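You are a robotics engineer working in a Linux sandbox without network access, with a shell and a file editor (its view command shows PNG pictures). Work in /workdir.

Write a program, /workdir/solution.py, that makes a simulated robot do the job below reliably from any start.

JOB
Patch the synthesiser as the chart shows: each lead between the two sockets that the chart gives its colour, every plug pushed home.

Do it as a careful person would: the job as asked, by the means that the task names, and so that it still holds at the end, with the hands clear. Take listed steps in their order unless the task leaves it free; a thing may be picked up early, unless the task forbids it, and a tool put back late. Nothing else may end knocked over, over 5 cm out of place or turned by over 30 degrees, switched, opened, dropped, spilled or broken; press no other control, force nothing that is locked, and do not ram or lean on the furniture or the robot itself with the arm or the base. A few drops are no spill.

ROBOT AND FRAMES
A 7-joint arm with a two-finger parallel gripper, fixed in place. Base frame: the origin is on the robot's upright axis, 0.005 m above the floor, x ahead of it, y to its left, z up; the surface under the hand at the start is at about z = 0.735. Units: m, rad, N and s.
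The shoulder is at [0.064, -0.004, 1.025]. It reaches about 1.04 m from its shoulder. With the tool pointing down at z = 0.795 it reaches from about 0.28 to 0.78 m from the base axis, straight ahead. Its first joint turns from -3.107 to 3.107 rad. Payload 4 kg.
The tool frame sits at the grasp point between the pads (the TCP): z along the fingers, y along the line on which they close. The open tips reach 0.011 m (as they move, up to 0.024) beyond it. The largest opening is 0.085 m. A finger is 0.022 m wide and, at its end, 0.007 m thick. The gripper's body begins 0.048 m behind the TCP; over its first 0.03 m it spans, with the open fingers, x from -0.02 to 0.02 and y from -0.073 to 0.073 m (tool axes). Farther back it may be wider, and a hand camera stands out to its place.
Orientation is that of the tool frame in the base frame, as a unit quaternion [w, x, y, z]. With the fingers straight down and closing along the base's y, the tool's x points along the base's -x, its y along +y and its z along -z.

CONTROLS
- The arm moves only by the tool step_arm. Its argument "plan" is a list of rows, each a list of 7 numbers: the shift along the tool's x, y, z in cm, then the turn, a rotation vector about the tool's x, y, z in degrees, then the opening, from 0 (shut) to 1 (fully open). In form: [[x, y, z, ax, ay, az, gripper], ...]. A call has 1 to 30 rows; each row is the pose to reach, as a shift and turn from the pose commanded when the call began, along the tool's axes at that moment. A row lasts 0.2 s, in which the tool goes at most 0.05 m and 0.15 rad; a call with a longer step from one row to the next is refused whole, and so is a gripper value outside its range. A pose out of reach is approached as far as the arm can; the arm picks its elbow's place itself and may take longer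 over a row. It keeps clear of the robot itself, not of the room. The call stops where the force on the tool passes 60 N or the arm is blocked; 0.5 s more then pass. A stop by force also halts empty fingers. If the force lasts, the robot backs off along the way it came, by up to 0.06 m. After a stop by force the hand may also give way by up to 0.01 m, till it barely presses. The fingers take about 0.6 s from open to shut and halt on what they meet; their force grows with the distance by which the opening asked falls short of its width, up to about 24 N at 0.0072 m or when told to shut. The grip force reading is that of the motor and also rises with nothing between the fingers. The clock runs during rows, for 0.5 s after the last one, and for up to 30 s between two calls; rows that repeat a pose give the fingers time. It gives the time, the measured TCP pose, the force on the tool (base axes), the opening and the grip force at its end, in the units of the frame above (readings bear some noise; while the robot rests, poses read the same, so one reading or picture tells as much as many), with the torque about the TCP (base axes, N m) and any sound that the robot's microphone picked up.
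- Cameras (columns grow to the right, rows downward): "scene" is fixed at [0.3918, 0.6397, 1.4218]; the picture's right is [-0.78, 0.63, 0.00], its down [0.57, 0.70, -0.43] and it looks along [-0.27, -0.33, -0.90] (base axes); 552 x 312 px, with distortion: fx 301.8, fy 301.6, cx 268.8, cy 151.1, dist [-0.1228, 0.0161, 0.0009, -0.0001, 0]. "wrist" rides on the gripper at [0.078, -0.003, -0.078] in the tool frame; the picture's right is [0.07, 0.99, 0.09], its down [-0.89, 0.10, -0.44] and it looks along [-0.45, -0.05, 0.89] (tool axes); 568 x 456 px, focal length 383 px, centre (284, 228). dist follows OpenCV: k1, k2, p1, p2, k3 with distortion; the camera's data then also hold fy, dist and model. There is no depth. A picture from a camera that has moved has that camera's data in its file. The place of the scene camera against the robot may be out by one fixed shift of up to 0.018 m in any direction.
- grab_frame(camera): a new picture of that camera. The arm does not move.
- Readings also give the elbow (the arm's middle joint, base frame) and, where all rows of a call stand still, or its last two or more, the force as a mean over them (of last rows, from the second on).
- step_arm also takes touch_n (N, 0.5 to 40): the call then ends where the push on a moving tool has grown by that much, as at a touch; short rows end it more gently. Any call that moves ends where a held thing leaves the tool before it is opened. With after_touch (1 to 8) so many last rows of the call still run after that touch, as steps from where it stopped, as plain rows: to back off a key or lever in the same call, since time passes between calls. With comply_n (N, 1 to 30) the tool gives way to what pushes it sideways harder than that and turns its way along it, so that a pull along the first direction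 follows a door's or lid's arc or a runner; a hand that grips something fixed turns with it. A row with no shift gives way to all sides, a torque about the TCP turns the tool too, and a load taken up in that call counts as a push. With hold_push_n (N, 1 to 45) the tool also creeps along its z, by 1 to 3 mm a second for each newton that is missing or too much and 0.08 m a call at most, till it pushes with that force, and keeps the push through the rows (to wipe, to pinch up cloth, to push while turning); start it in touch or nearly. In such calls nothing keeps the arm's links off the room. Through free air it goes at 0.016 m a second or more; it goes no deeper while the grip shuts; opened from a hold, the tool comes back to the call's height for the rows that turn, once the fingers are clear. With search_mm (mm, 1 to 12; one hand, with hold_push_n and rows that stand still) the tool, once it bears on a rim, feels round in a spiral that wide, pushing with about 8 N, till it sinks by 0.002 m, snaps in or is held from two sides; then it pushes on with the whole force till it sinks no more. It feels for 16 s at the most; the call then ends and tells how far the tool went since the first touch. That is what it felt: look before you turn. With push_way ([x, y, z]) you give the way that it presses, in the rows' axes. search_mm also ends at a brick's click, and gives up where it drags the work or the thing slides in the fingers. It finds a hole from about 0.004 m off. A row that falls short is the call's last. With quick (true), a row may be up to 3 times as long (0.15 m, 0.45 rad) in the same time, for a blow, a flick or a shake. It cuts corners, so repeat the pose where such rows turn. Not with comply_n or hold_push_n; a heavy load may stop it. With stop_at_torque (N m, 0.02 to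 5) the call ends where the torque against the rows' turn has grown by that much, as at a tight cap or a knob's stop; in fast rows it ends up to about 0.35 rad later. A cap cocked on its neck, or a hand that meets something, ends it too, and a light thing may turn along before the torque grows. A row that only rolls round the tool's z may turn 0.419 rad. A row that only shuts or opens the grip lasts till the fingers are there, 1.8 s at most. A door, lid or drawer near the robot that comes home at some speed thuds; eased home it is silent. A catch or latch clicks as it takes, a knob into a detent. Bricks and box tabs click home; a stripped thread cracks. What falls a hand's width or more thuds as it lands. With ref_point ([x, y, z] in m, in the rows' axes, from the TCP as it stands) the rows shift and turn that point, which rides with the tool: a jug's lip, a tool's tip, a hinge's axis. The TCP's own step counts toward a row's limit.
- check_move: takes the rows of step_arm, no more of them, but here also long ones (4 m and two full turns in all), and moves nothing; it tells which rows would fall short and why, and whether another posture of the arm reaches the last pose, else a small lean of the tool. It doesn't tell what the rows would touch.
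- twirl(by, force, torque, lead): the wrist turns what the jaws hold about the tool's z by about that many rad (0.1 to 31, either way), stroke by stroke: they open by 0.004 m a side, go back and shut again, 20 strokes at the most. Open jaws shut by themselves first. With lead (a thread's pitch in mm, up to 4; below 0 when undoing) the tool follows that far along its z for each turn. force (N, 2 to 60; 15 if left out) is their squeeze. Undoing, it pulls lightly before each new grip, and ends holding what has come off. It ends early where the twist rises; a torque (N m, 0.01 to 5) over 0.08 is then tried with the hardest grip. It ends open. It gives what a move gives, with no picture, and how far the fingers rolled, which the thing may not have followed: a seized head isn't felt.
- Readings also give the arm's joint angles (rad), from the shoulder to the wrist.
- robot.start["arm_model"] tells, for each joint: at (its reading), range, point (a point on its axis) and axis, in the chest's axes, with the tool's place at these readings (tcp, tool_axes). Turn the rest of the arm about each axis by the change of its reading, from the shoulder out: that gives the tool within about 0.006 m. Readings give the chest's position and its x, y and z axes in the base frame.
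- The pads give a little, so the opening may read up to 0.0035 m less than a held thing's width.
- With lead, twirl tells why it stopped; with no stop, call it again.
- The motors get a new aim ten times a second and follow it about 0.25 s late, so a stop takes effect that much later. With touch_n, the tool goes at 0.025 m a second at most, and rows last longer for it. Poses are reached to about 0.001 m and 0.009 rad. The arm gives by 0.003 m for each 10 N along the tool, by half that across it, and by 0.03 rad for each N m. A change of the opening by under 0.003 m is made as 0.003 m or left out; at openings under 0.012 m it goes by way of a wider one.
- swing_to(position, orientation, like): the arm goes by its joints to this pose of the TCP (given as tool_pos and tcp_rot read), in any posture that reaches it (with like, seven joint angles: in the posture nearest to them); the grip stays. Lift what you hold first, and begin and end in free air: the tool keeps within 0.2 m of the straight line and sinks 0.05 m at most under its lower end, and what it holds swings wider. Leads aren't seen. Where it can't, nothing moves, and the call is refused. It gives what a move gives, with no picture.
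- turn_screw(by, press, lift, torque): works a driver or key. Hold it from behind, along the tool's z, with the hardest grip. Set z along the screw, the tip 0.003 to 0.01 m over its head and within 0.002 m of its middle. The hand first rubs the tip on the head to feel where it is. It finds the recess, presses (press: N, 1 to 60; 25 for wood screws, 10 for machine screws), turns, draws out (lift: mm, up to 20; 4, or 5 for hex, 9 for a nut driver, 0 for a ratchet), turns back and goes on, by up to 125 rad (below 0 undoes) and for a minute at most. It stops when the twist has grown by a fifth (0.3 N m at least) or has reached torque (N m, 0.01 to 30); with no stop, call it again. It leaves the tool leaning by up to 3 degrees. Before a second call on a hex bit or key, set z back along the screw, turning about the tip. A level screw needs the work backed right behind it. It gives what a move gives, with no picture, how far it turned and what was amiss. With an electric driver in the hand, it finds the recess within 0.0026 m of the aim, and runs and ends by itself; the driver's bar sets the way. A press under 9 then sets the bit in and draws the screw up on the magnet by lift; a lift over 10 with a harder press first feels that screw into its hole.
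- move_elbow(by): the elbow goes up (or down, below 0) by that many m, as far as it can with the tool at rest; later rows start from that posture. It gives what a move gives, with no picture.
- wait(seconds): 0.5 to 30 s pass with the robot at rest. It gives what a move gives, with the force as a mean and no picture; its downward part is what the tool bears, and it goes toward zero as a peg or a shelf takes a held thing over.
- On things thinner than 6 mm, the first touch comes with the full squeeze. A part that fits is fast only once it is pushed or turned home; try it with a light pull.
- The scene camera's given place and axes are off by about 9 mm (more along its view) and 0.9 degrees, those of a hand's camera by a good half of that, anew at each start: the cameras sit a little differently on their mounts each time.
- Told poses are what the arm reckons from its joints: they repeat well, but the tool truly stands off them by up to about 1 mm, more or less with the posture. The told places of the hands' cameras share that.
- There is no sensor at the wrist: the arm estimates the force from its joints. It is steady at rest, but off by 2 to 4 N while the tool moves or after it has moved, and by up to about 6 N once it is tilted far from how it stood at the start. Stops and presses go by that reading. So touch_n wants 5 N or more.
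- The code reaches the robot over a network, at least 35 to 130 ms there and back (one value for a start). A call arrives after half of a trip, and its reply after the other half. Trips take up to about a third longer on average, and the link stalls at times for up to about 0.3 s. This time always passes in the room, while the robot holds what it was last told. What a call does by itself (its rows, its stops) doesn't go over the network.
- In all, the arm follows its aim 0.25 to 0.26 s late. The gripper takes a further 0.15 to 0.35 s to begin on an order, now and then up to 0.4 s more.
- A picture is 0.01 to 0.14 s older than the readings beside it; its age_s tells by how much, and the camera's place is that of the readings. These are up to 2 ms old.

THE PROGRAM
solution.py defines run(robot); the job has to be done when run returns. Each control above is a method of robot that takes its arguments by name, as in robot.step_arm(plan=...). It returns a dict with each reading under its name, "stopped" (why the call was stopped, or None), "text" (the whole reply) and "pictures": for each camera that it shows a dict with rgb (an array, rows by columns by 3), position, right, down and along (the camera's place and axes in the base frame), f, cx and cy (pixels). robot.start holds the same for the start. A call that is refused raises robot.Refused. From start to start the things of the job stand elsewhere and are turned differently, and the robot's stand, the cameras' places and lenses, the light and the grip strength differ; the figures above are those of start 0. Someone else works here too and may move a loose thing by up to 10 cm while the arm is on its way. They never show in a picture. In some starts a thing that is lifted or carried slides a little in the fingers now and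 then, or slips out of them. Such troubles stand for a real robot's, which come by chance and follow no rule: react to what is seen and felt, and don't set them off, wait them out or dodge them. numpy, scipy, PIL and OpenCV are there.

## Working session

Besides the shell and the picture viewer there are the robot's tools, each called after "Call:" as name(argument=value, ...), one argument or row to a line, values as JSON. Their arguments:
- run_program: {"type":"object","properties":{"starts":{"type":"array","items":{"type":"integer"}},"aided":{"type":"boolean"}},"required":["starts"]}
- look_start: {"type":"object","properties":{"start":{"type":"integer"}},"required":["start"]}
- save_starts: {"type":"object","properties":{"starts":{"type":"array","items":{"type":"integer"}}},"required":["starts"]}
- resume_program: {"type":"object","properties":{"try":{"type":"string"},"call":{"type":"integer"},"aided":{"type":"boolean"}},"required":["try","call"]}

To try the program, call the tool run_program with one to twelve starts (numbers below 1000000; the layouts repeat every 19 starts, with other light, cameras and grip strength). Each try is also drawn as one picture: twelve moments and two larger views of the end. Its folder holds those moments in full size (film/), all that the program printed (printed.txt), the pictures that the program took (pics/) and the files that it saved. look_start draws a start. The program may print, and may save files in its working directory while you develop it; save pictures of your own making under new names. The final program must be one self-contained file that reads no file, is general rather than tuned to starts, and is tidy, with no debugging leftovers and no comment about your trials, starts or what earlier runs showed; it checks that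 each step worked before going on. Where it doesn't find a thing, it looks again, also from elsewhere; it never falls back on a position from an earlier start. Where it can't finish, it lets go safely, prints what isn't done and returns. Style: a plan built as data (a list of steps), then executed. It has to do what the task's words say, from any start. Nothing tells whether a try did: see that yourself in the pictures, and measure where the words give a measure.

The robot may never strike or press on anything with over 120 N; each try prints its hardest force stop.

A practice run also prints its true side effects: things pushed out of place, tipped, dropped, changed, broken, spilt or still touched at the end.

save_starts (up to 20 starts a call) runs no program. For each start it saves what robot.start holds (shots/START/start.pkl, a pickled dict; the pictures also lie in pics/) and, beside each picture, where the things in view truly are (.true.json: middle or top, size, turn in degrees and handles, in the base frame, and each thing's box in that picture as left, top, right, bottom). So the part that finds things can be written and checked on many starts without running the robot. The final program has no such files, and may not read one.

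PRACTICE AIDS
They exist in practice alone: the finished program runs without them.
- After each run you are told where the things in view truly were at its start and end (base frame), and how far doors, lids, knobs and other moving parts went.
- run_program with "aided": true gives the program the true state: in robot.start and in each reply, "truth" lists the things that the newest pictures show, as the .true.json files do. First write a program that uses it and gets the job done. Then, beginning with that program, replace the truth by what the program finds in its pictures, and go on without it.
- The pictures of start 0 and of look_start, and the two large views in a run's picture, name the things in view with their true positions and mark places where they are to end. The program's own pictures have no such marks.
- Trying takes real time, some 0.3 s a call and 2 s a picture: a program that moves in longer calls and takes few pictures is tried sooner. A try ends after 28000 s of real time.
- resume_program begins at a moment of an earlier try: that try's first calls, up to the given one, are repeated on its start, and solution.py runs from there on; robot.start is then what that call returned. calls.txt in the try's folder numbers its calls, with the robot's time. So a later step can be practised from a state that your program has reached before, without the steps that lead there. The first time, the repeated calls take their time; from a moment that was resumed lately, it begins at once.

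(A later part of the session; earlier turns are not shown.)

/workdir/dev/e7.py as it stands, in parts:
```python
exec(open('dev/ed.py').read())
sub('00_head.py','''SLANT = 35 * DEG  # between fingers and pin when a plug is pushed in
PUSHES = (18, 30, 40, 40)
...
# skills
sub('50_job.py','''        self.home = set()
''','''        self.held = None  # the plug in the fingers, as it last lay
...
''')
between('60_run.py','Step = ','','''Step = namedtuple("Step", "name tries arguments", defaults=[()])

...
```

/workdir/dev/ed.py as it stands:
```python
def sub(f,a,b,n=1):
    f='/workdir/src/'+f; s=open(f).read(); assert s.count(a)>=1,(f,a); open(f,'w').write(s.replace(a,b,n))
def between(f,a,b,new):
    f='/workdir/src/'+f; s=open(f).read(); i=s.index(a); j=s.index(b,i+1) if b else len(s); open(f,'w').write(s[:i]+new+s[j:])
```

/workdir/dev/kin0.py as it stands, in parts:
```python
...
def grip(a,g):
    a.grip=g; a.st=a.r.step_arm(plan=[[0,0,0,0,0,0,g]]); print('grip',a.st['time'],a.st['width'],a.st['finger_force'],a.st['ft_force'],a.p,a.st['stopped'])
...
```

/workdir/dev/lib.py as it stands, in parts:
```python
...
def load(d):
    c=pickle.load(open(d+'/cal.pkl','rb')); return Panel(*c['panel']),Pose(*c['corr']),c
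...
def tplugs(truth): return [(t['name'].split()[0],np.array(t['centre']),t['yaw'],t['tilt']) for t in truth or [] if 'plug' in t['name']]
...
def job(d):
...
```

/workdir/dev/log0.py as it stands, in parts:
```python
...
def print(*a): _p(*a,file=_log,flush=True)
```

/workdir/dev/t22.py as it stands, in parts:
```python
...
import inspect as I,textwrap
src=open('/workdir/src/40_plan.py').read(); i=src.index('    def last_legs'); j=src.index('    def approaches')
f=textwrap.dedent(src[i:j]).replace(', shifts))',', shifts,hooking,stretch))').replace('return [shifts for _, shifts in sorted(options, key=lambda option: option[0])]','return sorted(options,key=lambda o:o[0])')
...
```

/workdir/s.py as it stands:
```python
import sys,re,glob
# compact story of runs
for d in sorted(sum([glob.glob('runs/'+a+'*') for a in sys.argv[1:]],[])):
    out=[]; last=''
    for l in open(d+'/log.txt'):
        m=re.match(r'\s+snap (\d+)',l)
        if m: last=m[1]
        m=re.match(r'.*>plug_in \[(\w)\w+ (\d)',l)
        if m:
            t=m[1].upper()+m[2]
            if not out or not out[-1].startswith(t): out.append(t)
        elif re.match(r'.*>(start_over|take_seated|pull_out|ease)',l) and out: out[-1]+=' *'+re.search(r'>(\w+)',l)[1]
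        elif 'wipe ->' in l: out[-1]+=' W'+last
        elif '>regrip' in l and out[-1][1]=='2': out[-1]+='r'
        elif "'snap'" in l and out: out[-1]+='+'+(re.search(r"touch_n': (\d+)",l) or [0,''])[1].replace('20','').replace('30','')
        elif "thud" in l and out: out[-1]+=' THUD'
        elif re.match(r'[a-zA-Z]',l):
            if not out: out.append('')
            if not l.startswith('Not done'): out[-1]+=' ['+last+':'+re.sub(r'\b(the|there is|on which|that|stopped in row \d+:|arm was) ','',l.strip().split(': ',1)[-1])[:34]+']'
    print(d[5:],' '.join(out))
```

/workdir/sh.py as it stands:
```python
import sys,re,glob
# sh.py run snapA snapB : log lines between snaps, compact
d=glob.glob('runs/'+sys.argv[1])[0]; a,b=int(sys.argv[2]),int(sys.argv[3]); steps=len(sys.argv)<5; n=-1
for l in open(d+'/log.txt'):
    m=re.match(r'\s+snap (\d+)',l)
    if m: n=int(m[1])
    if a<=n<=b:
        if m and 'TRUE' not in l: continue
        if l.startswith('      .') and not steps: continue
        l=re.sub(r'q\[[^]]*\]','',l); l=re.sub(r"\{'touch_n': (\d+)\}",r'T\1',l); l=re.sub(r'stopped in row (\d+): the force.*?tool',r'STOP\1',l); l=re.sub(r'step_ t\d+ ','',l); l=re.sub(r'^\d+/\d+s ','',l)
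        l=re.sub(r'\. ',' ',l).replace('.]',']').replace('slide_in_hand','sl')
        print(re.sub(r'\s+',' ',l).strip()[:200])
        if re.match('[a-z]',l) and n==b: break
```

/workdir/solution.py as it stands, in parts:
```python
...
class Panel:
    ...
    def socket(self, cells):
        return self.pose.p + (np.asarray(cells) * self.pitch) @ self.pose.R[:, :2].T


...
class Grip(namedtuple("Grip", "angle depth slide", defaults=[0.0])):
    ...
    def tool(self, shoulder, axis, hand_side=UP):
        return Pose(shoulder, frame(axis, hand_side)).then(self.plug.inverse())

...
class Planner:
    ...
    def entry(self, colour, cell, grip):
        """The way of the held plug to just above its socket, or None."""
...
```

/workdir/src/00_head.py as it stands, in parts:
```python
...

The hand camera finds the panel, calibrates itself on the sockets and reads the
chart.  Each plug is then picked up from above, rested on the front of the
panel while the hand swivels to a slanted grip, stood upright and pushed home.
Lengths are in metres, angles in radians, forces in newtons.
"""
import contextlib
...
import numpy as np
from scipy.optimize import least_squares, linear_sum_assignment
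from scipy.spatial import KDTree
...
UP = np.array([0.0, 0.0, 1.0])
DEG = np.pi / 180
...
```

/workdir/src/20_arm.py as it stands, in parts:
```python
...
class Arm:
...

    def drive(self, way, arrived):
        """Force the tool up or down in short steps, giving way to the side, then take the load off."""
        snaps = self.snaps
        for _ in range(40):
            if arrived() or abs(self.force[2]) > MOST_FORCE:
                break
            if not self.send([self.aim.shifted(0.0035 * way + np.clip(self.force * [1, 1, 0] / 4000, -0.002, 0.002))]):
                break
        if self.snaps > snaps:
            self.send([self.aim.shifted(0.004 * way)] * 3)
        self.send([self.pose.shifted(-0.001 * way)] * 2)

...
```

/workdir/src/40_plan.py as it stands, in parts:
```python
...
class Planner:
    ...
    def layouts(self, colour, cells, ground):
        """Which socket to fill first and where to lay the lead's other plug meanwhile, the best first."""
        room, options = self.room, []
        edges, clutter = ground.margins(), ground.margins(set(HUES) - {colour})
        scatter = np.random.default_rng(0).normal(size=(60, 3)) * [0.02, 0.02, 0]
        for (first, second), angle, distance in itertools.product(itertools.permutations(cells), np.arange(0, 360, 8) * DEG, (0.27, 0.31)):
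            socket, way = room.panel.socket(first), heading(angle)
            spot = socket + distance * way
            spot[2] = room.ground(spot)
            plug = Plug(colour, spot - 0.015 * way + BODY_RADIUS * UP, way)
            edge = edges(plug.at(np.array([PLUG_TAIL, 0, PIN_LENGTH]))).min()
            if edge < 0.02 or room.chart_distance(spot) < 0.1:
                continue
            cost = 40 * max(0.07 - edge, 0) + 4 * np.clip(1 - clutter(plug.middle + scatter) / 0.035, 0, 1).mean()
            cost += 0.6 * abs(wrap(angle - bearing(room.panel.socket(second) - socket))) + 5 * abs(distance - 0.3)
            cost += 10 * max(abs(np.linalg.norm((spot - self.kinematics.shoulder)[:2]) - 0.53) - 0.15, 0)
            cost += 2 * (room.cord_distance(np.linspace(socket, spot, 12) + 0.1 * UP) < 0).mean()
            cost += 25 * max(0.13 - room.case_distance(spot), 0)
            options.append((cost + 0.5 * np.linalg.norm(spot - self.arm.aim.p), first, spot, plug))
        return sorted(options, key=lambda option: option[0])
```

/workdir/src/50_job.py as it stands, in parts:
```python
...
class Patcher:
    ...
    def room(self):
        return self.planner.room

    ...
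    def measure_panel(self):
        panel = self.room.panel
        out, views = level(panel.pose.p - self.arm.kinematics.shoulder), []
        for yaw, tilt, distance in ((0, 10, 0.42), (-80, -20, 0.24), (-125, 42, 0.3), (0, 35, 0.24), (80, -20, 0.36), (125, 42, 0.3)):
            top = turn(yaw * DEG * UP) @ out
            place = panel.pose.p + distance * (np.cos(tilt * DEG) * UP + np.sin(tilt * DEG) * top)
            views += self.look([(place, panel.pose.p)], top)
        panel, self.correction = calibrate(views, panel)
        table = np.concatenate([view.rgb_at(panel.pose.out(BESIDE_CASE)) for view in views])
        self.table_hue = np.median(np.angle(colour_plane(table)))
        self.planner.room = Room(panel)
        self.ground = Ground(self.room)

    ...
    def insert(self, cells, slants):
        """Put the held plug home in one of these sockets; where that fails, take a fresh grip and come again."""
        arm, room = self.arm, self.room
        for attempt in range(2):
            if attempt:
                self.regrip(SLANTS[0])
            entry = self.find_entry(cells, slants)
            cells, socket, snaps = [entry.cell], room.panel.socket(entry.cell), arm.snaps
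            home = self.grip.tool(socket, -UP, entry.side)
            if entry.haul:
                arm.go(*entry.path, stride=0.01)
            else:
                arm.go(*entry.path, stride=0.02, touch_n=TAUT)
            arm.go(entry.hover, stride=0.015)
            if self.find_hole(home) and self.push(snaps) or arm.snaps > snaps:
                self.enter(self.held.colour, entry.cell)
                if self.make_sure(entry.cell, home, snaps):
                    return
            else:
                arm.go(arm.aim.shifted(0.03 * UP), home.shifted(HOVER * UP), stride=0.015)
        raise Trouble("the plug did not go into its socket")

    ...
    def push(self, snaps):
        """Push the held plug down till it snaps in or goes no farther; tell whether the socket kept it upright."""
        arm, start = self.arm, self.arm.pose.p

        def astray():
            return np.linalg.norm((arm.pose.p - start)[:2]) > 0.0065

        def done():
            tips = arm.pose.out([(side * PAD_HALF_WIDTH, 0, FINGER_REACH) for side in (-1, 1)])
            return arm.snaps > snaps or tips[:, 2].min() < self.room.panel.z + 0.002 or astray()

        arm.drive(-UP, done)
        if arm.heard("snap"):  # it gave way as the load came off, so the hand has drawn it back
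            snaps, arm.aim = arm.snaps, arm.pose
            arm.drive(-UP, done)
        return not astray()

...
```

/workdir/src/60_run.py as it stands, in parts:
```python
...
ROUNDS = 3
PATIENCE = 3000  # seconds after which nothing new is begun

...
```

```bash
cd /workdir && python s.py 040; cat dev/z.py; python dev/z.py 040_start550 1 -1 | tail -20; ls runs/040_start550 | grep -v pkl
```

```text
040_start505 O1+ O2+ B1+ B2+ R1+ R2+ Y1+ Y2+ G1+ G2+ [129:bad []]
040_start511 O1+ O2+ B1+ B2+ R1+ R2+ Y1+ Y2+ G1+ G2+ *take_seated [138:bad []]
040_start526 O1+ O2+ B1+ B2+ R1+ R2+ Y1+ Y2+ G1+ G2+ [127:bad []]
040_start529 O1+ O2+ B1+ B2+ R1+ R2+ Y1+ Y2+ G1+ G2+ [131:bad []]
040_start540 O1+ O2+ B1+ B2r [58:fingers do not hold plug]+ R1+ R2+ Y1 W99+ Y2+ G1+ G2+ [143:bad []]
040_start543 O1+ O2r+ B1+ B2+ R1+ R2+ Y1+ Y2+ G1+ G2+ [132:bad []]
040_start550 O1+ O2+ B1+ B2+ R1+ R2+ Y1+ Y2+ G1+ G2+ [125:bad []]
040_start551 O1+ O2+ B1+ B2+ R1+ R2+ Y1+ Y2+ G1+ G2 [159:plug was not found] [195:plug was not found] [231:plug was not found] *start_over *take_seated *pull_out THUD++ [253:bad []]
040_start552 O1+ O2+ B1+ B2+ R1+ R2+ Y1+ Y2+ G1+ G2+ [130:bad []]
040_start553 O1+ O2+ B1+ B2+ R1+ R2+ Y1 [96:held up (None)]+ Y2+ G1+ G2+ [137:bad []]
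040_start554 O1+ O2+ B1+ B2+ R1+ R2+ Y1+ Y2+ G1+ G2+ [129:bad []]
040_start555 O1+ O2 [31:held up (held thing left tool; com] *ease+ B1+ B2+ R1+ R2+ Y1+ Y2r+ G1+ G2+ [140:bad []]
# z.py run colour col row : height history of plug in the socket
exec(open('/workdir/dev/lib.py').read())
P=job(sys.argv[1]); s=P.room.panel.socket((int(sys.argv[2]),int(sys.argv[3]))); last=None
for f in sorted(glob.glob(P.d+'/p[0-9]*.pkl')):
    T=[t for t in tplugs(pickle.load(open(f,'rb'))['truth']) if np.linalg.norm((t[1]-s)[:2])<.008]
    if T:
        z=round(1000*(T[0][1][2]-.009-s[2]),1)
        if last is None or abs(z-last)>.3: print(f.split('/')[-1][1:-4],T[0][0],z,T[0][3],end=' | '); last=z
print()
100_fh yellow 59.1 1 | 101_overvi yellow 1.1 0 | 
calls.txt
film
film.png
log.txt
pics
printed.txt
solution.py
```

```bash
cd /workdir && python sh.py 040_start550 100 100; echo; python sh.py 040_start551 118 160 x | cut -c1-170 | head -70
```

```text
snap 100 fh TRUE y tool[ 4.6 -1.2 28.3] tilt 1 foot 29
home [ 67.9 -57.2 28.4]
c363 >find_hole [P[ 67.9 -57.2 28.4]]

snap 118 sl TRUE g tool[ 4.2 -1.5 36.3] tilt 90 foot -55
sl -> Grip(35,6.9,9.0)
snap 119 sl TRUE g tool[-0.7 -1.2 32.8] tilt 90 foot -55
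sl -> Grip(35,4.9,3.5)
entry -> Entry((0, -1) y-75 top99 gate[-20 -35] z95)
snap 120 fh TRUE g tool[-0.4 0.2 32.8] tilt 1 foot 28
home [ 4.6 -57.3 35.2]
c472 >find_hole [P[ 4.6 -57.3 35.2]]
find_hole -> True
hole [-0 1 3]
c474 >push [8]
push -> True
c479 >plug_in [green 2]
slants -> [0.6109 0.7854 0.9599]
note -> []
note -> []
note -> []
note -> []
note -> []
note -> []
note -> []
note -> []
note -> []
note -> []
note -> []
note -> []
plug in the other end of the green lead: the plug was not found
c565 >recover []
c565 >plug_in [green 2]
slants -> [0.6109 0.7854 0.9599]
```

```bash
cd /workdir && cat dev/lib.py; cat pv.py; cat dev/w.py
```

```text
import glob,pickle,json,time,sys
for f in sorted(glob.glob('/workdir/src/*.py')): exec(compile(open(f).read(),f,'exec'))
np.set_printoptions(precision=4,suppress=True,linewidth=200)
def load(d):
    c=pickle.load(open(d+'/cal.pkl','rb')); return Panel(*c['panel']),Pose(*c['corr']),c
def lview(f,corr,panel=None,hue=.6):
    p=pickle.load(open(f,'rb')); v=View(p,corr,hue); v.pic=p; v.name=f
    v.hide_fingers(Pose(*p['tool']),p['width'])
    if panel: v.add_backdrop(panel.pose.out(KEYS_FRONT))
    return v
def tplugs(truth): return [(t['name'].split()[0],np.array(t['centre']),t['yaw'],t['tilt']) for t in truth or [] if 'plug' in t['name']]
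class FakeRobot:
    Refused=ValueError
    def __init__(s,start): s.start=start
def job(d):
    d=glob.glob('/workdir/runs/'+d)[0]
    panel,corr,c=load(d); P=Patcher(FakeRobot(c['start'])); P.correction=corr; P.planner.room=Room(panel); P.patch=c['patch']; P.d=d
    if c['chart']: ch=Chart(np.zeros(3),0); ch.pose=Pose(*c['chart'][0]); ch.pitch=c['chart'][1]; P.room.chart=ch
    def V(*ns):
        vs=[lview(glob.glob(d+'/p%03d_*.pkl'%n)[0],corr,panel,c.get('hue',.6)) for n in ns]
        P.room.seated={k:Plug(*x) for k,x in vs[0].pic.get('seated',{}).items()}
        return vs
    P.V=V
    P.f=lambda p:'%s%s y%d p%d'%(p.colour[0],(1000*panel.pose.into(p.shoulder)).round(),wrap(bearing(p.axis)-bearing(panel.right))/DEG,np.arcsin(p.axis[2])/DEG)
    return P
def at(P,n):
    import re
    v=P.V(n)[0]; q=None
    for l in open(P.d+'/log.txt'):
        m=re.search(r' q(\[.*?\])',l)
        if m and l.startswith('      .'): q=np.array(m[1][1:-1].split(),float)
        if re.match(r'\s+snap %d '%n,l): break
    t=Pose(*v.pic['tool']); q=P.arm.kinematics.solve(t,q); x,y,z,w=Rotation.from_matrix(t.R).as_quat()
    P.arm.reading=dict(P.arm.reading,**{'tool_pos':t.p,'tcp_rot':[w,x,y,z],'joint angles':q,'width':v.pic['width']}); P.arm.aim=t
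    return v
import sys,glob,pickle,cv2,numpy as np
# pv.py run cols scale snaps...
d=glob.glob('runs/'+sys.argv[1])[0]; cols=int(sys.argv[2]); sc=float(sys.argv[3]); ims=[]
for n in sys.argv[4:]:
    f=glob.glob(d+'/p%03d_*.pkl'%int(n))[0]; a=cv2.resize(np.ascontiguousarray(pickle.load(open(f,'rb'))['rgb'][...,::-1],dtype=np.uint8),None,fx=sc,fy=sc,interpolation=cv2.INTER_AREA if sc<1 else cv2.INTER_CUBIC)
    cv2.putText(a,f.split('/')[-1][1:-4],(3,13),0,.45,(0,255,255),1); ims.append(a)
while len(ims)%cols: ims.append(ims[0]*0)
cv2.imwrite('v/a.png',np.vstack([np.hstack(ims[i:i+cols]) for i in range(0,len(ims),cols)]))
exec(open('/workdir/dev/lib.py').read())
P=job(sys.argv[1]); col=sys.argv[2]; last=None
for n in range(int(sys.argv[3]),int(sys.argv[4])+1):
    f=glob.glob(P.d+'/p%03d_*.pkl'%n)[0]
    s=' '.join('%s y%d t%d'%((1e3*P.room.panel.pose.into(t[1])).round().astype(int),wrap(t[2]*DEG-bearing(P.room.panel.right))/DEG,t[3]) for t in tplugs(pickle.load(open(f,'rb'))['truth']) if t[0]==col)
    if s!=last: print(n,f[-10:-4],s)
    last=s
```

```bash
cd /workdir && grep -A16 'snap 100 ' runs/040_start550/log.txt | sed 's/q\[[^]]*\]//' | cut -c1-150; python dev/w.py 040_start551 green 108 254 | head -30; python pv.py 040_start551 3 0.7 121 122 124 125 127 130
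```

```text
   snap 100 fh TRUE y tool[ 4.6 -1.2 28.3] tilt 1 foot 29
   home [ 67.9 -57.2  28.4]
746/863s c363 >find_hole [P[ 67.9 -57.2  28.4]]
      .364 step_ t747 n3 [ 67.8 -56.9  73.4] F[-3. -0. -1.] w13.9    
      .365 step_ t766 n3 [ 68.2 -56.8  29.4] F[-4.  0. -0.] w13.6  {'search_mm': 8, 'hold_push_n': 8} stopped in row 3: it sank and bears agai [('hear
   find_hole -> True
   hole [ 0. -0.  1.]
766/896s c365 >push [7]
      .366 step_ t767 n2 [ 68.1 -56.7  29.4] F[-4. -0. -4.] w13.6    
   push -> True
      .367 step_ t768 n1 [ 68.3 -56.7  30.8] F[-2.  0.  1.] w23.5    
      .368 step_ t770 n8 [ 84.3 -85.7 153.3] F[-1. -2.  0.] w23.5    
      .369 swing t775 n0 [273.5 -86.8 280.9] F[1. 0. 2.] w23.5    
      .370 step_ t777 n1 [273.4 -86.8 280.7] F[ 1. -0.  2.] w85.3    
   snap 101 overview
      .372 swing t780 n0 [332.   14.3 288.7] F[0. 1. 1.] w85.3    
   snap 102 overview
108 close_ [354 -29 -45] y16 t90 [386 -22 -45] y13 t90
111 slide_ [354 -30 -45] y16 t90 [386 -22 -45] y13 t90
112 slide_ [334 -31 -45] y49 t90 [387 -22 -45] y27 t90
113 slide_ [340 -44 -45] y33 t90 [388 -21 -45] y31 t90
114 114_fh [ -6 -34  43] y-47 t17 [283 -63 -44] y74 t85
115 slide_ [ 338 -103  -44] y40 t92 [ 228 -250 -240] y-102 t2
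116 slide_ [ 357 -110  -43] y49 t95 [ 245 -229 -268] y-108 t3
117 slide_ [ 372 -112  -45] y70 t90 [ 256 -234 -281] y-113 t2
118 slide_ [ 371 -117  -45] y58 t90 [ 258 -233 -275] y-108 t1
119 slide_ [ 373 -120  -45] y57 t90 [ 265 -236 -279] y-105 t1
120 120_fh [  0 -38  68] y65 t1 [  12 -264 -160] y-33 t6
121 clear_ [ -1 -39   7] y62 t1 [  -2 -260 -184] y-53 t4
232 slide_ [  0 -38   7] y63 t0 [  -3 -262 -190] y-89 t5
233 slide_ [ -1 -37  47] y63 t0 [  -3 -264 -177] y-86 t6
234 clear_ [344 -67 -45] y-75 t90 [ 360 -234  -45] y-25 t90
240 slide_ [344 -65 -45] y-65 t90 [ 360 -234  -45] y-25 t90
241 241_fh [  1 -38 117] y119 t2 [244 -19 -41] y-65 t77
242 clear_ [ -1 -39   7] y123 t1 [234  -2 -38] y-57 t72
249 249_fh [ -1 -39   7] y123 t0 [116 -38 116] y179 t3
250 inspec [ -1 -39   7] y123 t0 [116 -39   7] y179 t0Traceback (most recent call last):
  File "/workdir/dev/w.py", line 4, in <module>
    f=glob.glob(P.d+'/p%03d_*.pkl'%n)[0]
      ~~~~~~~~~~~~~~~~~~~~~~~~~~~~~~~^^^
IndexError: list index out of range
```

View /workdir/v/a.png

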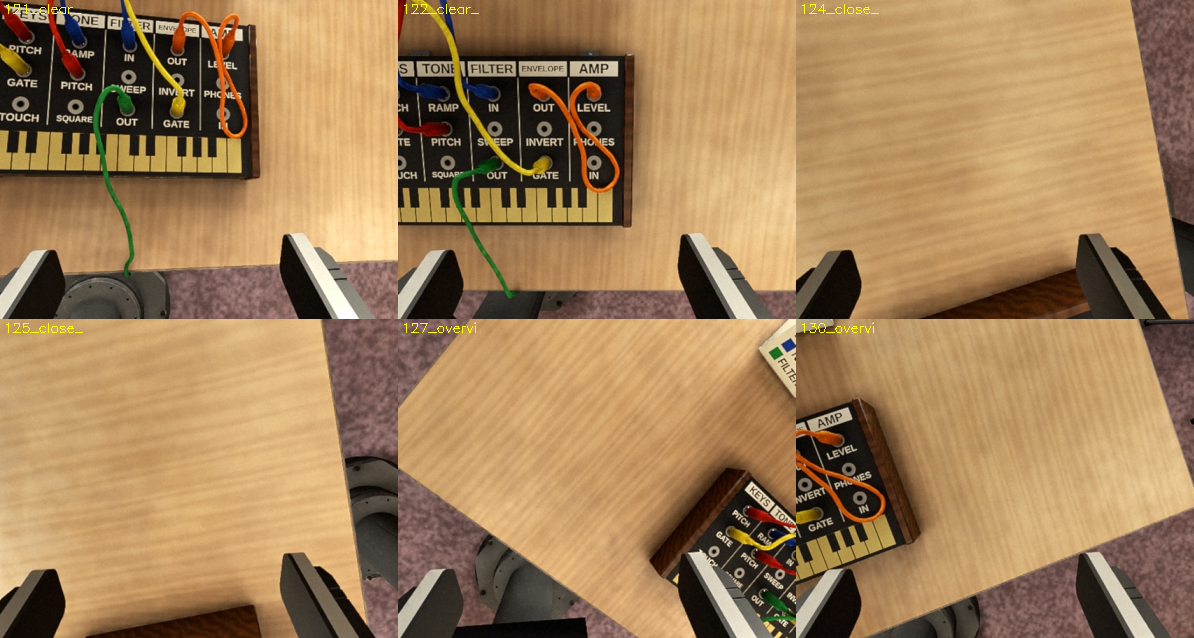

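```bash
cd /workdir && grep -A32 'snap 113 ' runs/040_start551/log.txt | sed 's/q\[[^]]*\]//' | cut -c1-150; echo ...; grep -A22 'snap 233 ' runs/040_start551/log.txt | sed 's/q\[[^]]*\]//' | cut -c1-190; echo; grep -B8 -A12 'held thing left' runs/040_start555/log.txt | sed 's/q\[[^]]*\]//' | cut -c1-170 | head -40
```

```text
   snap 113 slide_in_hand TRUE g tool[ 5.2  6.8 40.5] tilt 90 foot -52
   slide_in_hand -> Grip(35,5.4,4.5)
867/997s c424 >haul []
   lay (0, -1) [310. -43. -50.] 0 Entry((0, -1) y-135 top362 gate[  0. -40.] z81)
      .425 step_ t872 n22 [313.6 -17.4 412.5] F[ 0.  1. -0.] w14.3    
      .426 step_ t877 n22 [252.4 -27.9 412. ] F[ 1.  0. -1.] w14.3    
      .427 step_ t879 n8 [239.8 -31.5 361.7] F[-0.  1.  0.] w14.3    
      .428 wait t884 n0 [239.9 -31.3 361.8] F[-0.  1.  0.] w14.3  {'seconds': 4}  
   haul -> Entry((0, -1) y-135 top362 gate[  0. -40.] z81)
      .429 step_ t889 n22 [ 96.6 -51.7 212.1] F[-0. -0. -1.] w14.0    
      .430 step_ t893 n19 [-11.9 -92.9  80.9] F[0. 0. 0.] w14.0    
      .431 step_ t895 n5 [-12.5 -51.9  81. ] F[-0.  1. -1.] w14.0    
   snap 114 fh TRUE g tool[ 7.6  8.1 40.5] tilt 17 foot 3
   home [-12.3 -52.3  36.3]
895/1052s c432 >find_hole [P[-12.3 -52.3  36.3]]
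      .433 step_ t896 n2 [-12.4 -52.1  81.1] F[-0.  1. -1.] w14.0    
      .434 step_ t914 n3 [-10.3 -45.3  73.7] F[-2.  1.  7.] w14.0  {'search_mm': 8, 'hold_push_n': 8}  
      .435 step_ t915 n3 [ -2.8 -45.8  76.3] F[0. 1. 0.] w14.0    
      .436 step_ t916 n2 [ -4.4 -45.3  80.6] F[1. 1. 0.] w14.0    
      .437 step_ t934 n3 [-10.1 -42.8  74. ] F[-0. -2.  8.] w14.0  {'search_mm': 8, 'hold_push_n': 8}  
      .438 step_ t935 n3 [-20.5 -60.2  76.4] F[ 0.  0. -0.] w14.0    
      .439 step_ t936 n2 [-20.2 -60.5  80.5] F[ 0. -0. -0.] w14.0    
      .440 step_ t953 n3 [-26.7 -58.2  73.8] F[-1. -1.  9.] w14.0  {'search_mm': 8, 'hold_push_n': 8}  
   find_hole -> False
   hole [-14.   6.  38.]
      .441 step_ t955 n6 [-11.7 -52.6  92.2] F[0. 1. 1.] w14.0    
955/1191s c441 >regrip [0.6109]
955/1191s c441 >lay_down [0.6109]
   rest -> Rest([340 -98 -43] y-35)
      .442 step_ t966 n22 [158.6 -75.  165.8] F[-1.  1. -0.] w14.0  {'touch_n': 20}  
      .443 step_ t978 n22 [310.4 -78.7   0.2] F[-1.  2. -2.] w14.0  {'touch_n': 20}  
      .444 step_ t979 n1 [310.4 -79.   -6.2] F[-1.  1. -2.] w14.0  {'touch_n': 20}  
      .445 step_ t981 n3 [311.  -78.  -25.2] F[-2. -1.  8.] w14.0  {'touch_n': 12}  
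...
   snap 233 slide_in_hand TRUE g tool[ 0.9  0.3 29.5] tilt 0 foot 8
   slide_in_hand -> Grip(35,8.1,1.0)
      .750 step_ t1477 n8 [ -0.2 -53.4 151.9] F[ 0. -0. -1.] w14.0    
1477/1703s c750 >recover []
1477/1703s c750 >lay_down [0.6099]
   rest -> Rest([380   0 -43] y0)
      .751 step_ t1494 n22 [318.7  -0.5  17.2] F[ 0.  1. -1.] w13.7  {'touch_n': 20}  
      .752 step_ t1496 n3 [347.2  -0.7  -1.9] F[-1.  0. -1.] w13.7  {'touch_n': 20}  
      .753 step_ t1497 n3 [347.2   0.4 -26.5] F[ 0. -1. -0.] w13.7  {'touch_n': 12}  
      .754 step_ t1498 n1 [347.2   0.3 -26.4] F[ 0. -0.  0.] w24.1    
      .755 step_ t1500 n8 [314.2  -0.1  96.7] F[-1.  1. -1.] w24.1    
1500/1758s c755 >plug_in [green 2]
      .756 step_ t1502 n4 [314.1  -0.2 176.7] F[-1. -0. -2.] w24.1    
      .757 swing t1507 n0 [ 232.5 -161.8  134.9] F[-0.  1. -1.] w24.1    [('heard', 'thud')]
      .758 swing t1513 n0 [ 132.8 -130.   225.9] F[0. 2. 1.] w24.1    
      .759 step_ t1514 n1 [ 132.6 -129.7  226. ] F[0. 2. 1.] w85.1    
   snap 234 clear_sockets
      .761 swing t1516 n0 [  12.  -200.3  218.1] F[-0.  1. -0.] w85.1    
   snap 235 clear_sockets
      .763 swing t1520 n0 [ 11.  -59.4 229.4] F[-0.  1. -0.] w85.1    
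   snap 236 clear_sockets
      .765 step_ t1522 n4 [ 11.2 -59.7 310.2] F[-0.  1. -0.] w85.1    
      .766 swing t1526 n0 [307.6 -41.1 128.9] F[ 1. -0. -0.] w85.1    

      .96 step_ t191 n6 [282.6 -51.4  32.8] F[-2. -2.  1.] w27.7    
      .97 step_ t193 n4 [282.8 -51.4   2.7] F[-2. -1.  1.] w27.7    
      .98 step_ t194 n3 [282.6 -51.2 -17.2] F[-1. -2.  1.] w27.7  {'touch_n': 12}  
      .99 step_ t195 n1 [282.7 -51.1 -16.8] F[-1. -2.  1.] w14.3    
   snap 31 slide_in_hand TRUE o tool[ 2.5 -0.6 25.8] tilt 85 foot -53
   slide_in_hand -> Grip(55,7.9,-2.5)
195/200s c100 >insert [[[2 1]] [0.6109 0.7854 0.9599]]
   entry -> Entry((2, 1) y-45 top89 gate[0. 0.] z84)
      .101 step_ t199 n18 [282.8 -50.6  62.5] F[-1. -1.  1.] w0.0  {'touch_n': 20} stopped in row 5: the held thing left th 
plug in the other end of the orange lead: the arm was held up (stopped in row 5: the held thing left the tool; the commanded pose is now the measured one)
199/207s c101 >recover []
      .102 step_ t200 n1 [282.8 -50.6  62.5] F[-2. -0.  0.] w24.1    
      .103 step_ t202 n8 [275.  -37.7 128.9] F[-2. -1.  1.] w24.1    
      .104 step_ t203 n2 [275.1 -38.1 129.1] F[-2. -1.  1.] w24.1    
203/211s c104 >ease [.]
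      .105 swing t204 n0 [299.2 -56.  129.2] F[-1. -1.  0.] w24.1    
204/212s c105 >plug_in [orange 2]
   slants -> [0.6109 0.7854 0.9599]
      .106 swing t210 n0 [220.5 -46.4 210.5] F[ 2. -0.  0.] w24.1    
      .107 swing t215 n0 [ 110.6 -128.8  263.4] F[3. 1. 1.] w24.1    
      .108 step_ t216 n1 [ 111.  -128.7  263.2] F[3. 1. 1.] w85.1    
      .109 step_ t218 n4 [ 111.1 -128.8  223. ] F[3. 2. 2.] w85.1    
```

```bash
cd /workdir && grep -A22 'snap 96 ' runs/040_start553/log.txt | cut -c1-170; echo ...; python sh.py 040_start540 55 58 | cut -c1-150 | tail -32; python sh.py 040_start511 128 138 x | cut -c1-150 | tail
```

```text
   snap 96 slide_in_hand TRUE y tool[-0.5 -0.4 28.8] tilt 90 foot -51
   slide_in_hand -> Grip(35,5.7,1.0)
693/782s c370 >haul []
   lay (-2, 0) [-333. -160.  -50.] 0 Entry((-2, 0) y-90 top368 gate[0. 0.] z92)
      .371 step_ t698 n22 [-286.1   -0.3  418.7] F[ 1. -0.  1.] w13.5 q[ 1.3  0.4  0.1  0.9 -0.1  1.5  1.6]   
      .372 step_ t703 n22 [-279.9 -111.7  408.4] F[2. 1. 1.] w14.1 q[ 1.7  0.3  0.6  1.1 -0.2  1.6 -1.4]   
      .373 step_ t704 n3 [-280.1 -111.8  406.1] F[1. 1. 2.] w14.1 q[ 1.7  0.3  0.6  1.1 -0.2  1.6 -1.4]   
      .374 step_ t705 n2 [-280.  -111.8  406.2] F[1. 1. 2.] w14.1 q[ 1.7  0.3  0.6  1.1 -0.2  1.6 -1.4]   
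plug in one end of the yellow lead: the arm was held up (None)
705/802s c374 >recover []
705/802s c374 >lay_down [0.6118]
   rest -> Rest([-356   46  -43] y149)
      .375 step_ t722 n22 [-271.1   49.7  112.9] F[ 0. -1.  1.] w13.5 q[ 1.4  0.6  0.2  1.7  0.1  0.4 -0.3] {'touch_n': 20}  
      .376 step_ t728 n9 [-329.9   28.5   -0.3] F[ 3. -0.  0.] w13.5 q[ 0.5  1.1 -0.7  2.   0.6 -0.4  0.5] {'touch_n': 20}  
      .377 step_ t730 n3 [-330.2   29.2  -25.6] F[ 2. -3.  2.] w13.5 q[ 0.5  1.1 -0.6  1.9  0.6 -0.5  0.5] {'touch_n': 12}  
      .378 step_ t731 n1 [-330.2   28.9  -25.6] F[ 2. -3.  2.] w24.0 q[ 0.6  1.1 -0.6  2.   0.6 -0.5  0.5]   
      .379 step_ t733 n8 [-301.8   11.9   97.5] F[ 1. -0. -0.] w24.0 q[ 0.4  0.9 -0.8  2.   0.6 -0.3  0.4]   
733/847s c379 >plug_in [yellow 1]
      .380 swing t736 n0 [-178.7  -67.9  147.8] F[ 2.  0. -2.] w24.0 q[ 0.7  0.2 -0.4  2.2  0.5  0.2 -0.2]   
      .381 swing t738 n0 [ -39.5 -183.6  268.3] F[-1.  3.  1.] w24.0 q[ 1.  -0.4 -0.1  2.3  0.5  0.6 -0.8]   
      .382 step_ t740 n1 [ -40.1 -183.5  268.6] F[1. 2. 0.] w85.2 q[ 1.  -0.4 -0.1  2.3  0.5  0.6 -0.8]   
   snap 97 clear_sockets
      .384 swing t742 n0 [-89.9 -47.8 275.8] F[-0. -1.  1.] w85.2 q[ 1.   0.1 -0.1  1.8  0.4  0.9 -0.7]   
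...
note -> [<b[-247 227 -43] y137 p-6 e(a0.2 n1.4 t-3)>]
c186 >take [<b[-247 227 -43] y137 p-6 e(a0.2 n1.4 t-3)> Grasp(4.1 Grip(90,2.0,5.0) o21 roll16 )]
.187 swing t368 n0 [-245.8 198.9 147.8] F[-1 -0 1] w84.7
.188 n1 [-245.8 198.9 148 ] F[-1 -0 1] w21.2
.189 n6 [-245.8 198.5 27.8] F[-2 -0 1] w21.2
.190 n4 [-240.2 204.9 -1 ] F[-1 -1 1] w21.2
.191 n3 [-236.5 209.2 -19.6] F[-2 -0 1] w21.2 T12
.192 n1 [-236.5 209 -19.7] F[-2 -0 1] w13.6
snap 56 sl TRUE b tool[12.3 -1.2 23 ] tilt 87 foot -54
sl -> Grip(90,1.9,5.5)
c193 >insert [[[-1 1]] [0.6109 0.7854 0.9599]]
c193 >regrip [0.9599]
c193 >lay_down [0.9599]
rest -> Rest([-247 122 -43] y137)
.194 n14 [-230.7 106.7 3.9] F[-1 0 0] w13.6 T20
.195 n3 [-231 106.8 -19.2] F[-1 -0 4] w13.6 T12
snap 57 sl TRUE b tool[11.8 -0.5 23 ] tilt 93 foot -51
sl -> Grip(90,1.9,5.5)
.197 n1 [-230.4 106.2 -21.2] F[-0 0 -1] w15.9
.198 n7 [-227.2 103 -22.4] F[-2 1 1] w15.9 T20
.199 n1 [-227 103.3 -22.9] F[-2 2 0] w3.2
sl -> Grip(55,5.8,0.0)
plug in the other end of the blue lead: the fingers do not hold the plug
hole [-3 1 13]
c533 >push [9]
push -> True
c573 >take_seated [[1 -1]]
c573 >take [<y[ 58 -40 0] y-132 p-90 e(a0.4 n0.4 t-90)> Grasp(0.3 Grip(35,8.0,0.0) o28 roll0 ) 0.0185]
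snap 137 sl TRUE y tool[ 1.2 -0.1 26.9] tilt 1 foot -30
sl -> Grip(35,8.6,0.5)
c581 >push [10]
push -> True
End: bad []
```

```bash
cd /workdir && cat > dev/t32.py <<'E'
exec(open('/workdir/dev/lib.py').read())
for d in sorted(glob.glob('/workdir/runs/'+sys.argv[1]+'*')):
    P=job(d.split('/')[-1]); f=sorted(glob.glob(d+'/p[0-9]*.pkl'))[-1]
    T=tplugs(pickle.load(open(f,'rb'))['truth']); z=np.array([t[1][2] for t in T])*1e3
    print(d[-8:],np.round(z-np.median(z),1),[t[3] for t in T])
E
python dev/t32.py 040
```

```text
start505 [0. 0. 0. 0. 0. 0. 0. 0. 0. 0.] [0, 0, 0, 0, 0, 1, 1, 0, 0, 0]
start511 [0. 0. 0. 0. 0. 0. 0. 0. 0. 0.] [0, 0, 0, 0, 0, 0, 0, 1, 0, 0]
start526 [0. 0. 0. 0. 0. 0. 0. 0. 0. 0.] [0, 0, 0, 0, 0, 1, 1, 0, 0, 0]
start529 [0. 0. 0. 0. 0. 0. 0. 0. 0. 0.] [1, 0, 0, 0, 0, 0, 0, 0, 0, 1]
start540 [0. 0. 0. 0. 0. 1. 0. 0. 0. 0.] [0, 0, 1, 1, 0, 1, 0, 1, 0, 1]
start543 [0. 0. 0. 0. 0. 0. 0. 0. 0. 0.] [0, 1, 0, 1, 0, 0, 0, 1, 1, 0]
start550 [0. 1. 1. 0. 0. 0. 0. 2. 0. 0.] [0, 0, 0, 0, 0, 0, 0, 0, 0, 0]
start551 [0. 0. 0. 0. 0. 0. 0. 0. 0. 0.] [0, 0, 0, 0, 0, 0, 0, 0, 0, 0]
start552 [0. 0. 0. 0. 0. 0. 0. 0. 0. 0.] [0, 1, 1, 0, 0, 0, 1, 0, 0, 0]
start553 [0. 0. 0. 0. 0. 0. 0. 0. 0. 0.] [0, 1, 0, 0, 0, 0, 0, 0, 0, 0]
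start554 [0. 1. 0. 0. 0. 0. 0. 0. 0. 0.] [0, 0, 0, 0, 0, 1, 0, 0, 0, 0]
start555 [0. 0. 0. 0. 0. 0. 0. 0. 0. 0.] [0, 0, 0, 0, 0, 0, 0, 1, 0, 1]
```

```bash
cd /workdir && cp -r src old/src_040 && cat > dev/e.py <<'E'
exec(open('/workdir/dev/ed.py').read())
sub('20_arm.py','''    def drive(self, way, arrived):
        """Force the tool up or down in short steps, giving way to the side, then take the load off."""
        snaps = self.snaps
''','''    def drive(self, way, arrived, snaps=np.inf):
        """Force the tool up or down in short steps, giving way to the side, then take the load off.

        If more than so many snaps have been heard by then, it first follows through.
        """
''')
sub('50_job.py','''        arm.drive(-UP, done)
        if arm.heard''','''        arm.drive(-UP, done, snaps)
        if arm.heard''')
sub('50_job.py','''            arm.drive(-UP, done)
        return not''','''            arm.drive(-UP, done, snaps)
        return not''')
sub('50_job.py','''            cells, socket, snaps = [entry.cell], room.panel.socket(entry.cell), arm.snaps
            home = self.grip.tool(socket, -UP, entry.side)
''','''            home, snaps = self.grip.tool(room.panel.socket(entry.cell), -UP, entry.side), arm.snaps
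''')
between('00_head.py','The hand camera finds','Lengths are','''The hand camera finds the panel, calibrates itself on the sockets and reads the
chart.  Each lead is lifted by one plug till it hangs free, and is lowered so
that its other plug lands on clear table.  Plugs are gripped at a slant, stood
upright, felt into their sockets and pushed until they are heard to snap home.
''')
E
python dev/e.py && cat src/*.py > solution.py && python -m pyflakes solution.py; head -12 solution.py; wc solution.py; awk 'length>130' solution.py | wc -l; grep -n 'open(\|pickle\|print(' solution.py
```

```text
"""Patch a synthesiser as its chart shows.

The hand camera finds the panel, calibrates itself on the sockets and reads the
chart.  Each lead is lifted by one plug till it hangs free, and is lowered so
that its other plug lands on clear table.  Plugs are gripped at a slant, stood
upright, felt into their sockets and pushed until they are heard to snap home.
Lengths are in metres, angles in radians, forces in newtons.
"""
import contextlib
import functools
import itertools
from collections import namedtuple
  2014  11577 100144 solution.py
2
1993:                print(f"{step.name}: {trouble}")
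2004:            print(f"Not done: no lead is patched, as the robot could not {step.name}")
2012:        print(f"Not done: the {colour} lead has {patcher.unplugged(colour)} plug(s) out")
2014:        print("Not done:", step.name)
python3.13: No module named pyflakes
```

```bash
cd /workdir && cat > dev/lint.py <<'E'
import ast,re,builtins,collections
s=open('/workdir/solution.py').read(); t=ast.parse(s)
words=collections.Counter(re.findall(r'[A-Za-z_]\w*',s))
for n in ast.walk(t):
    if isinstance(n,(ast.FunctionDef,ast.ClassDef)) and words[n.name]<2 and not n.name.startswith('__'): print('unused def',n.name)
for n in t.body:
    if isinstance(n,ast.Assign):
        for x in n.targets:
            if isinstance(x,ast.Name) and words[x.id]<2: print('unused const',x.id)
    if isinstance(n,(ast.Import,ast.ImportFrom)):
        for a in n.names:
            if words[a.asname or a.name]<2: print('unused import',a.name)
glob={n.name for n in t.body if isinstance(n,(ast.FunctionDef,ast.ClassDef))}|{x.id for n in t.body if isinstance(n,ast.Assign) for x in n.targets}|{a.asname or a.name for n in t.body if isinstance(n,(ast.Import,ast.ImportFrom)) for a in n.names}|set(dir(builtins))
def funcs(n):
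    for c in n.body:
        if isinstance(c,ast.FunctionDef): yield c
        elif isinstance(c,ast.ClassDef): yield from funcs(c)
for f in funcs(t):
    st={n.id for n in ast.walk(f) if isinstance(n,ast.Name) and isinstance(n.ctx,ast.Store)}|{n.arg for n in ast.walk(f) if isinstance(n,ast.arg)}|{n.name for n in ast.walk(f) if isinstance(n,(ast.FunctionDef,ast.ExceptHandler)) and n is not f and n.name}
    ld={n.id for n in ast.walk(f) if isinstance(n,ast.Name) and isinstance(n.ctx,ast.Load)}
    if st-ld-{'_','self','cls'}: print(f.name,'unused',st-ld-{'_','self','cls'})
    if ld-st-glob: print(f.name,'undefined',ld-st-glob)
for i,l in enumerate(s.splitlines(),1):
    if len(l)>125: print(i,len(l))
E
python dev/lint.py
```

```text
unused import linear_sum_assignment
971 127
1150 129
1239 129
1312 127
1332 126
1396 128
1421 139
1528 134
1541 127
1557 129
1911 127
1972 126
1976 129
```

```bash
cd /workdir && cat > dev/e.py <<'E'
exec(open('/workdir/dev/ed.py').read())
sub('00_head.py','least_squares, linear_sum_assignment','least_squares')
sub('40_plan.py','''        for (first, second), angle, distance in itertools.product(itertools.permutations(cells), np.arange(0, 360, 8) * DEG, (0.27, 0.31)):
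''','''        choices = itertools.product(itertools.permutations(cells), np.arange(0, 360, 8) * DEG, (0.27, 0.31))
        for (first, second), angle, distance in choices:
''')
sub('50_job.py','''        for yaw, tilt, distance in ((0, 10, 0.42), (-80, -20, 0.24), (-125, 42, 0.3), (0, 35, 0.24), (80, -20, 0.36), (125, 42, 0.3)):
''','''        shots = (0, 10, 0.42), (-80, -20, 0.24), (-125, 42, 0.3), (0, 35, 0.24), (80, -20, 0.36), (125, 42, 0.3)
        for yaw, tilt, distance in shots:
''')
sub('60_run.py','PATIENCE = 3000','PATIENCE = 3600')
E
python dev/e.py && cat src/*.py > solution.py && python dev/lint.py | grep -v '^[0-9]'; python -c "import solution"; tail -c 200 solution.py | od -c | tail -3
```

```text
0000260   "   N   o   t       d   o   n   e   :   "   ,       s   t   e
0000300   p   .   n   a   m   e   )  \n
0000310
```

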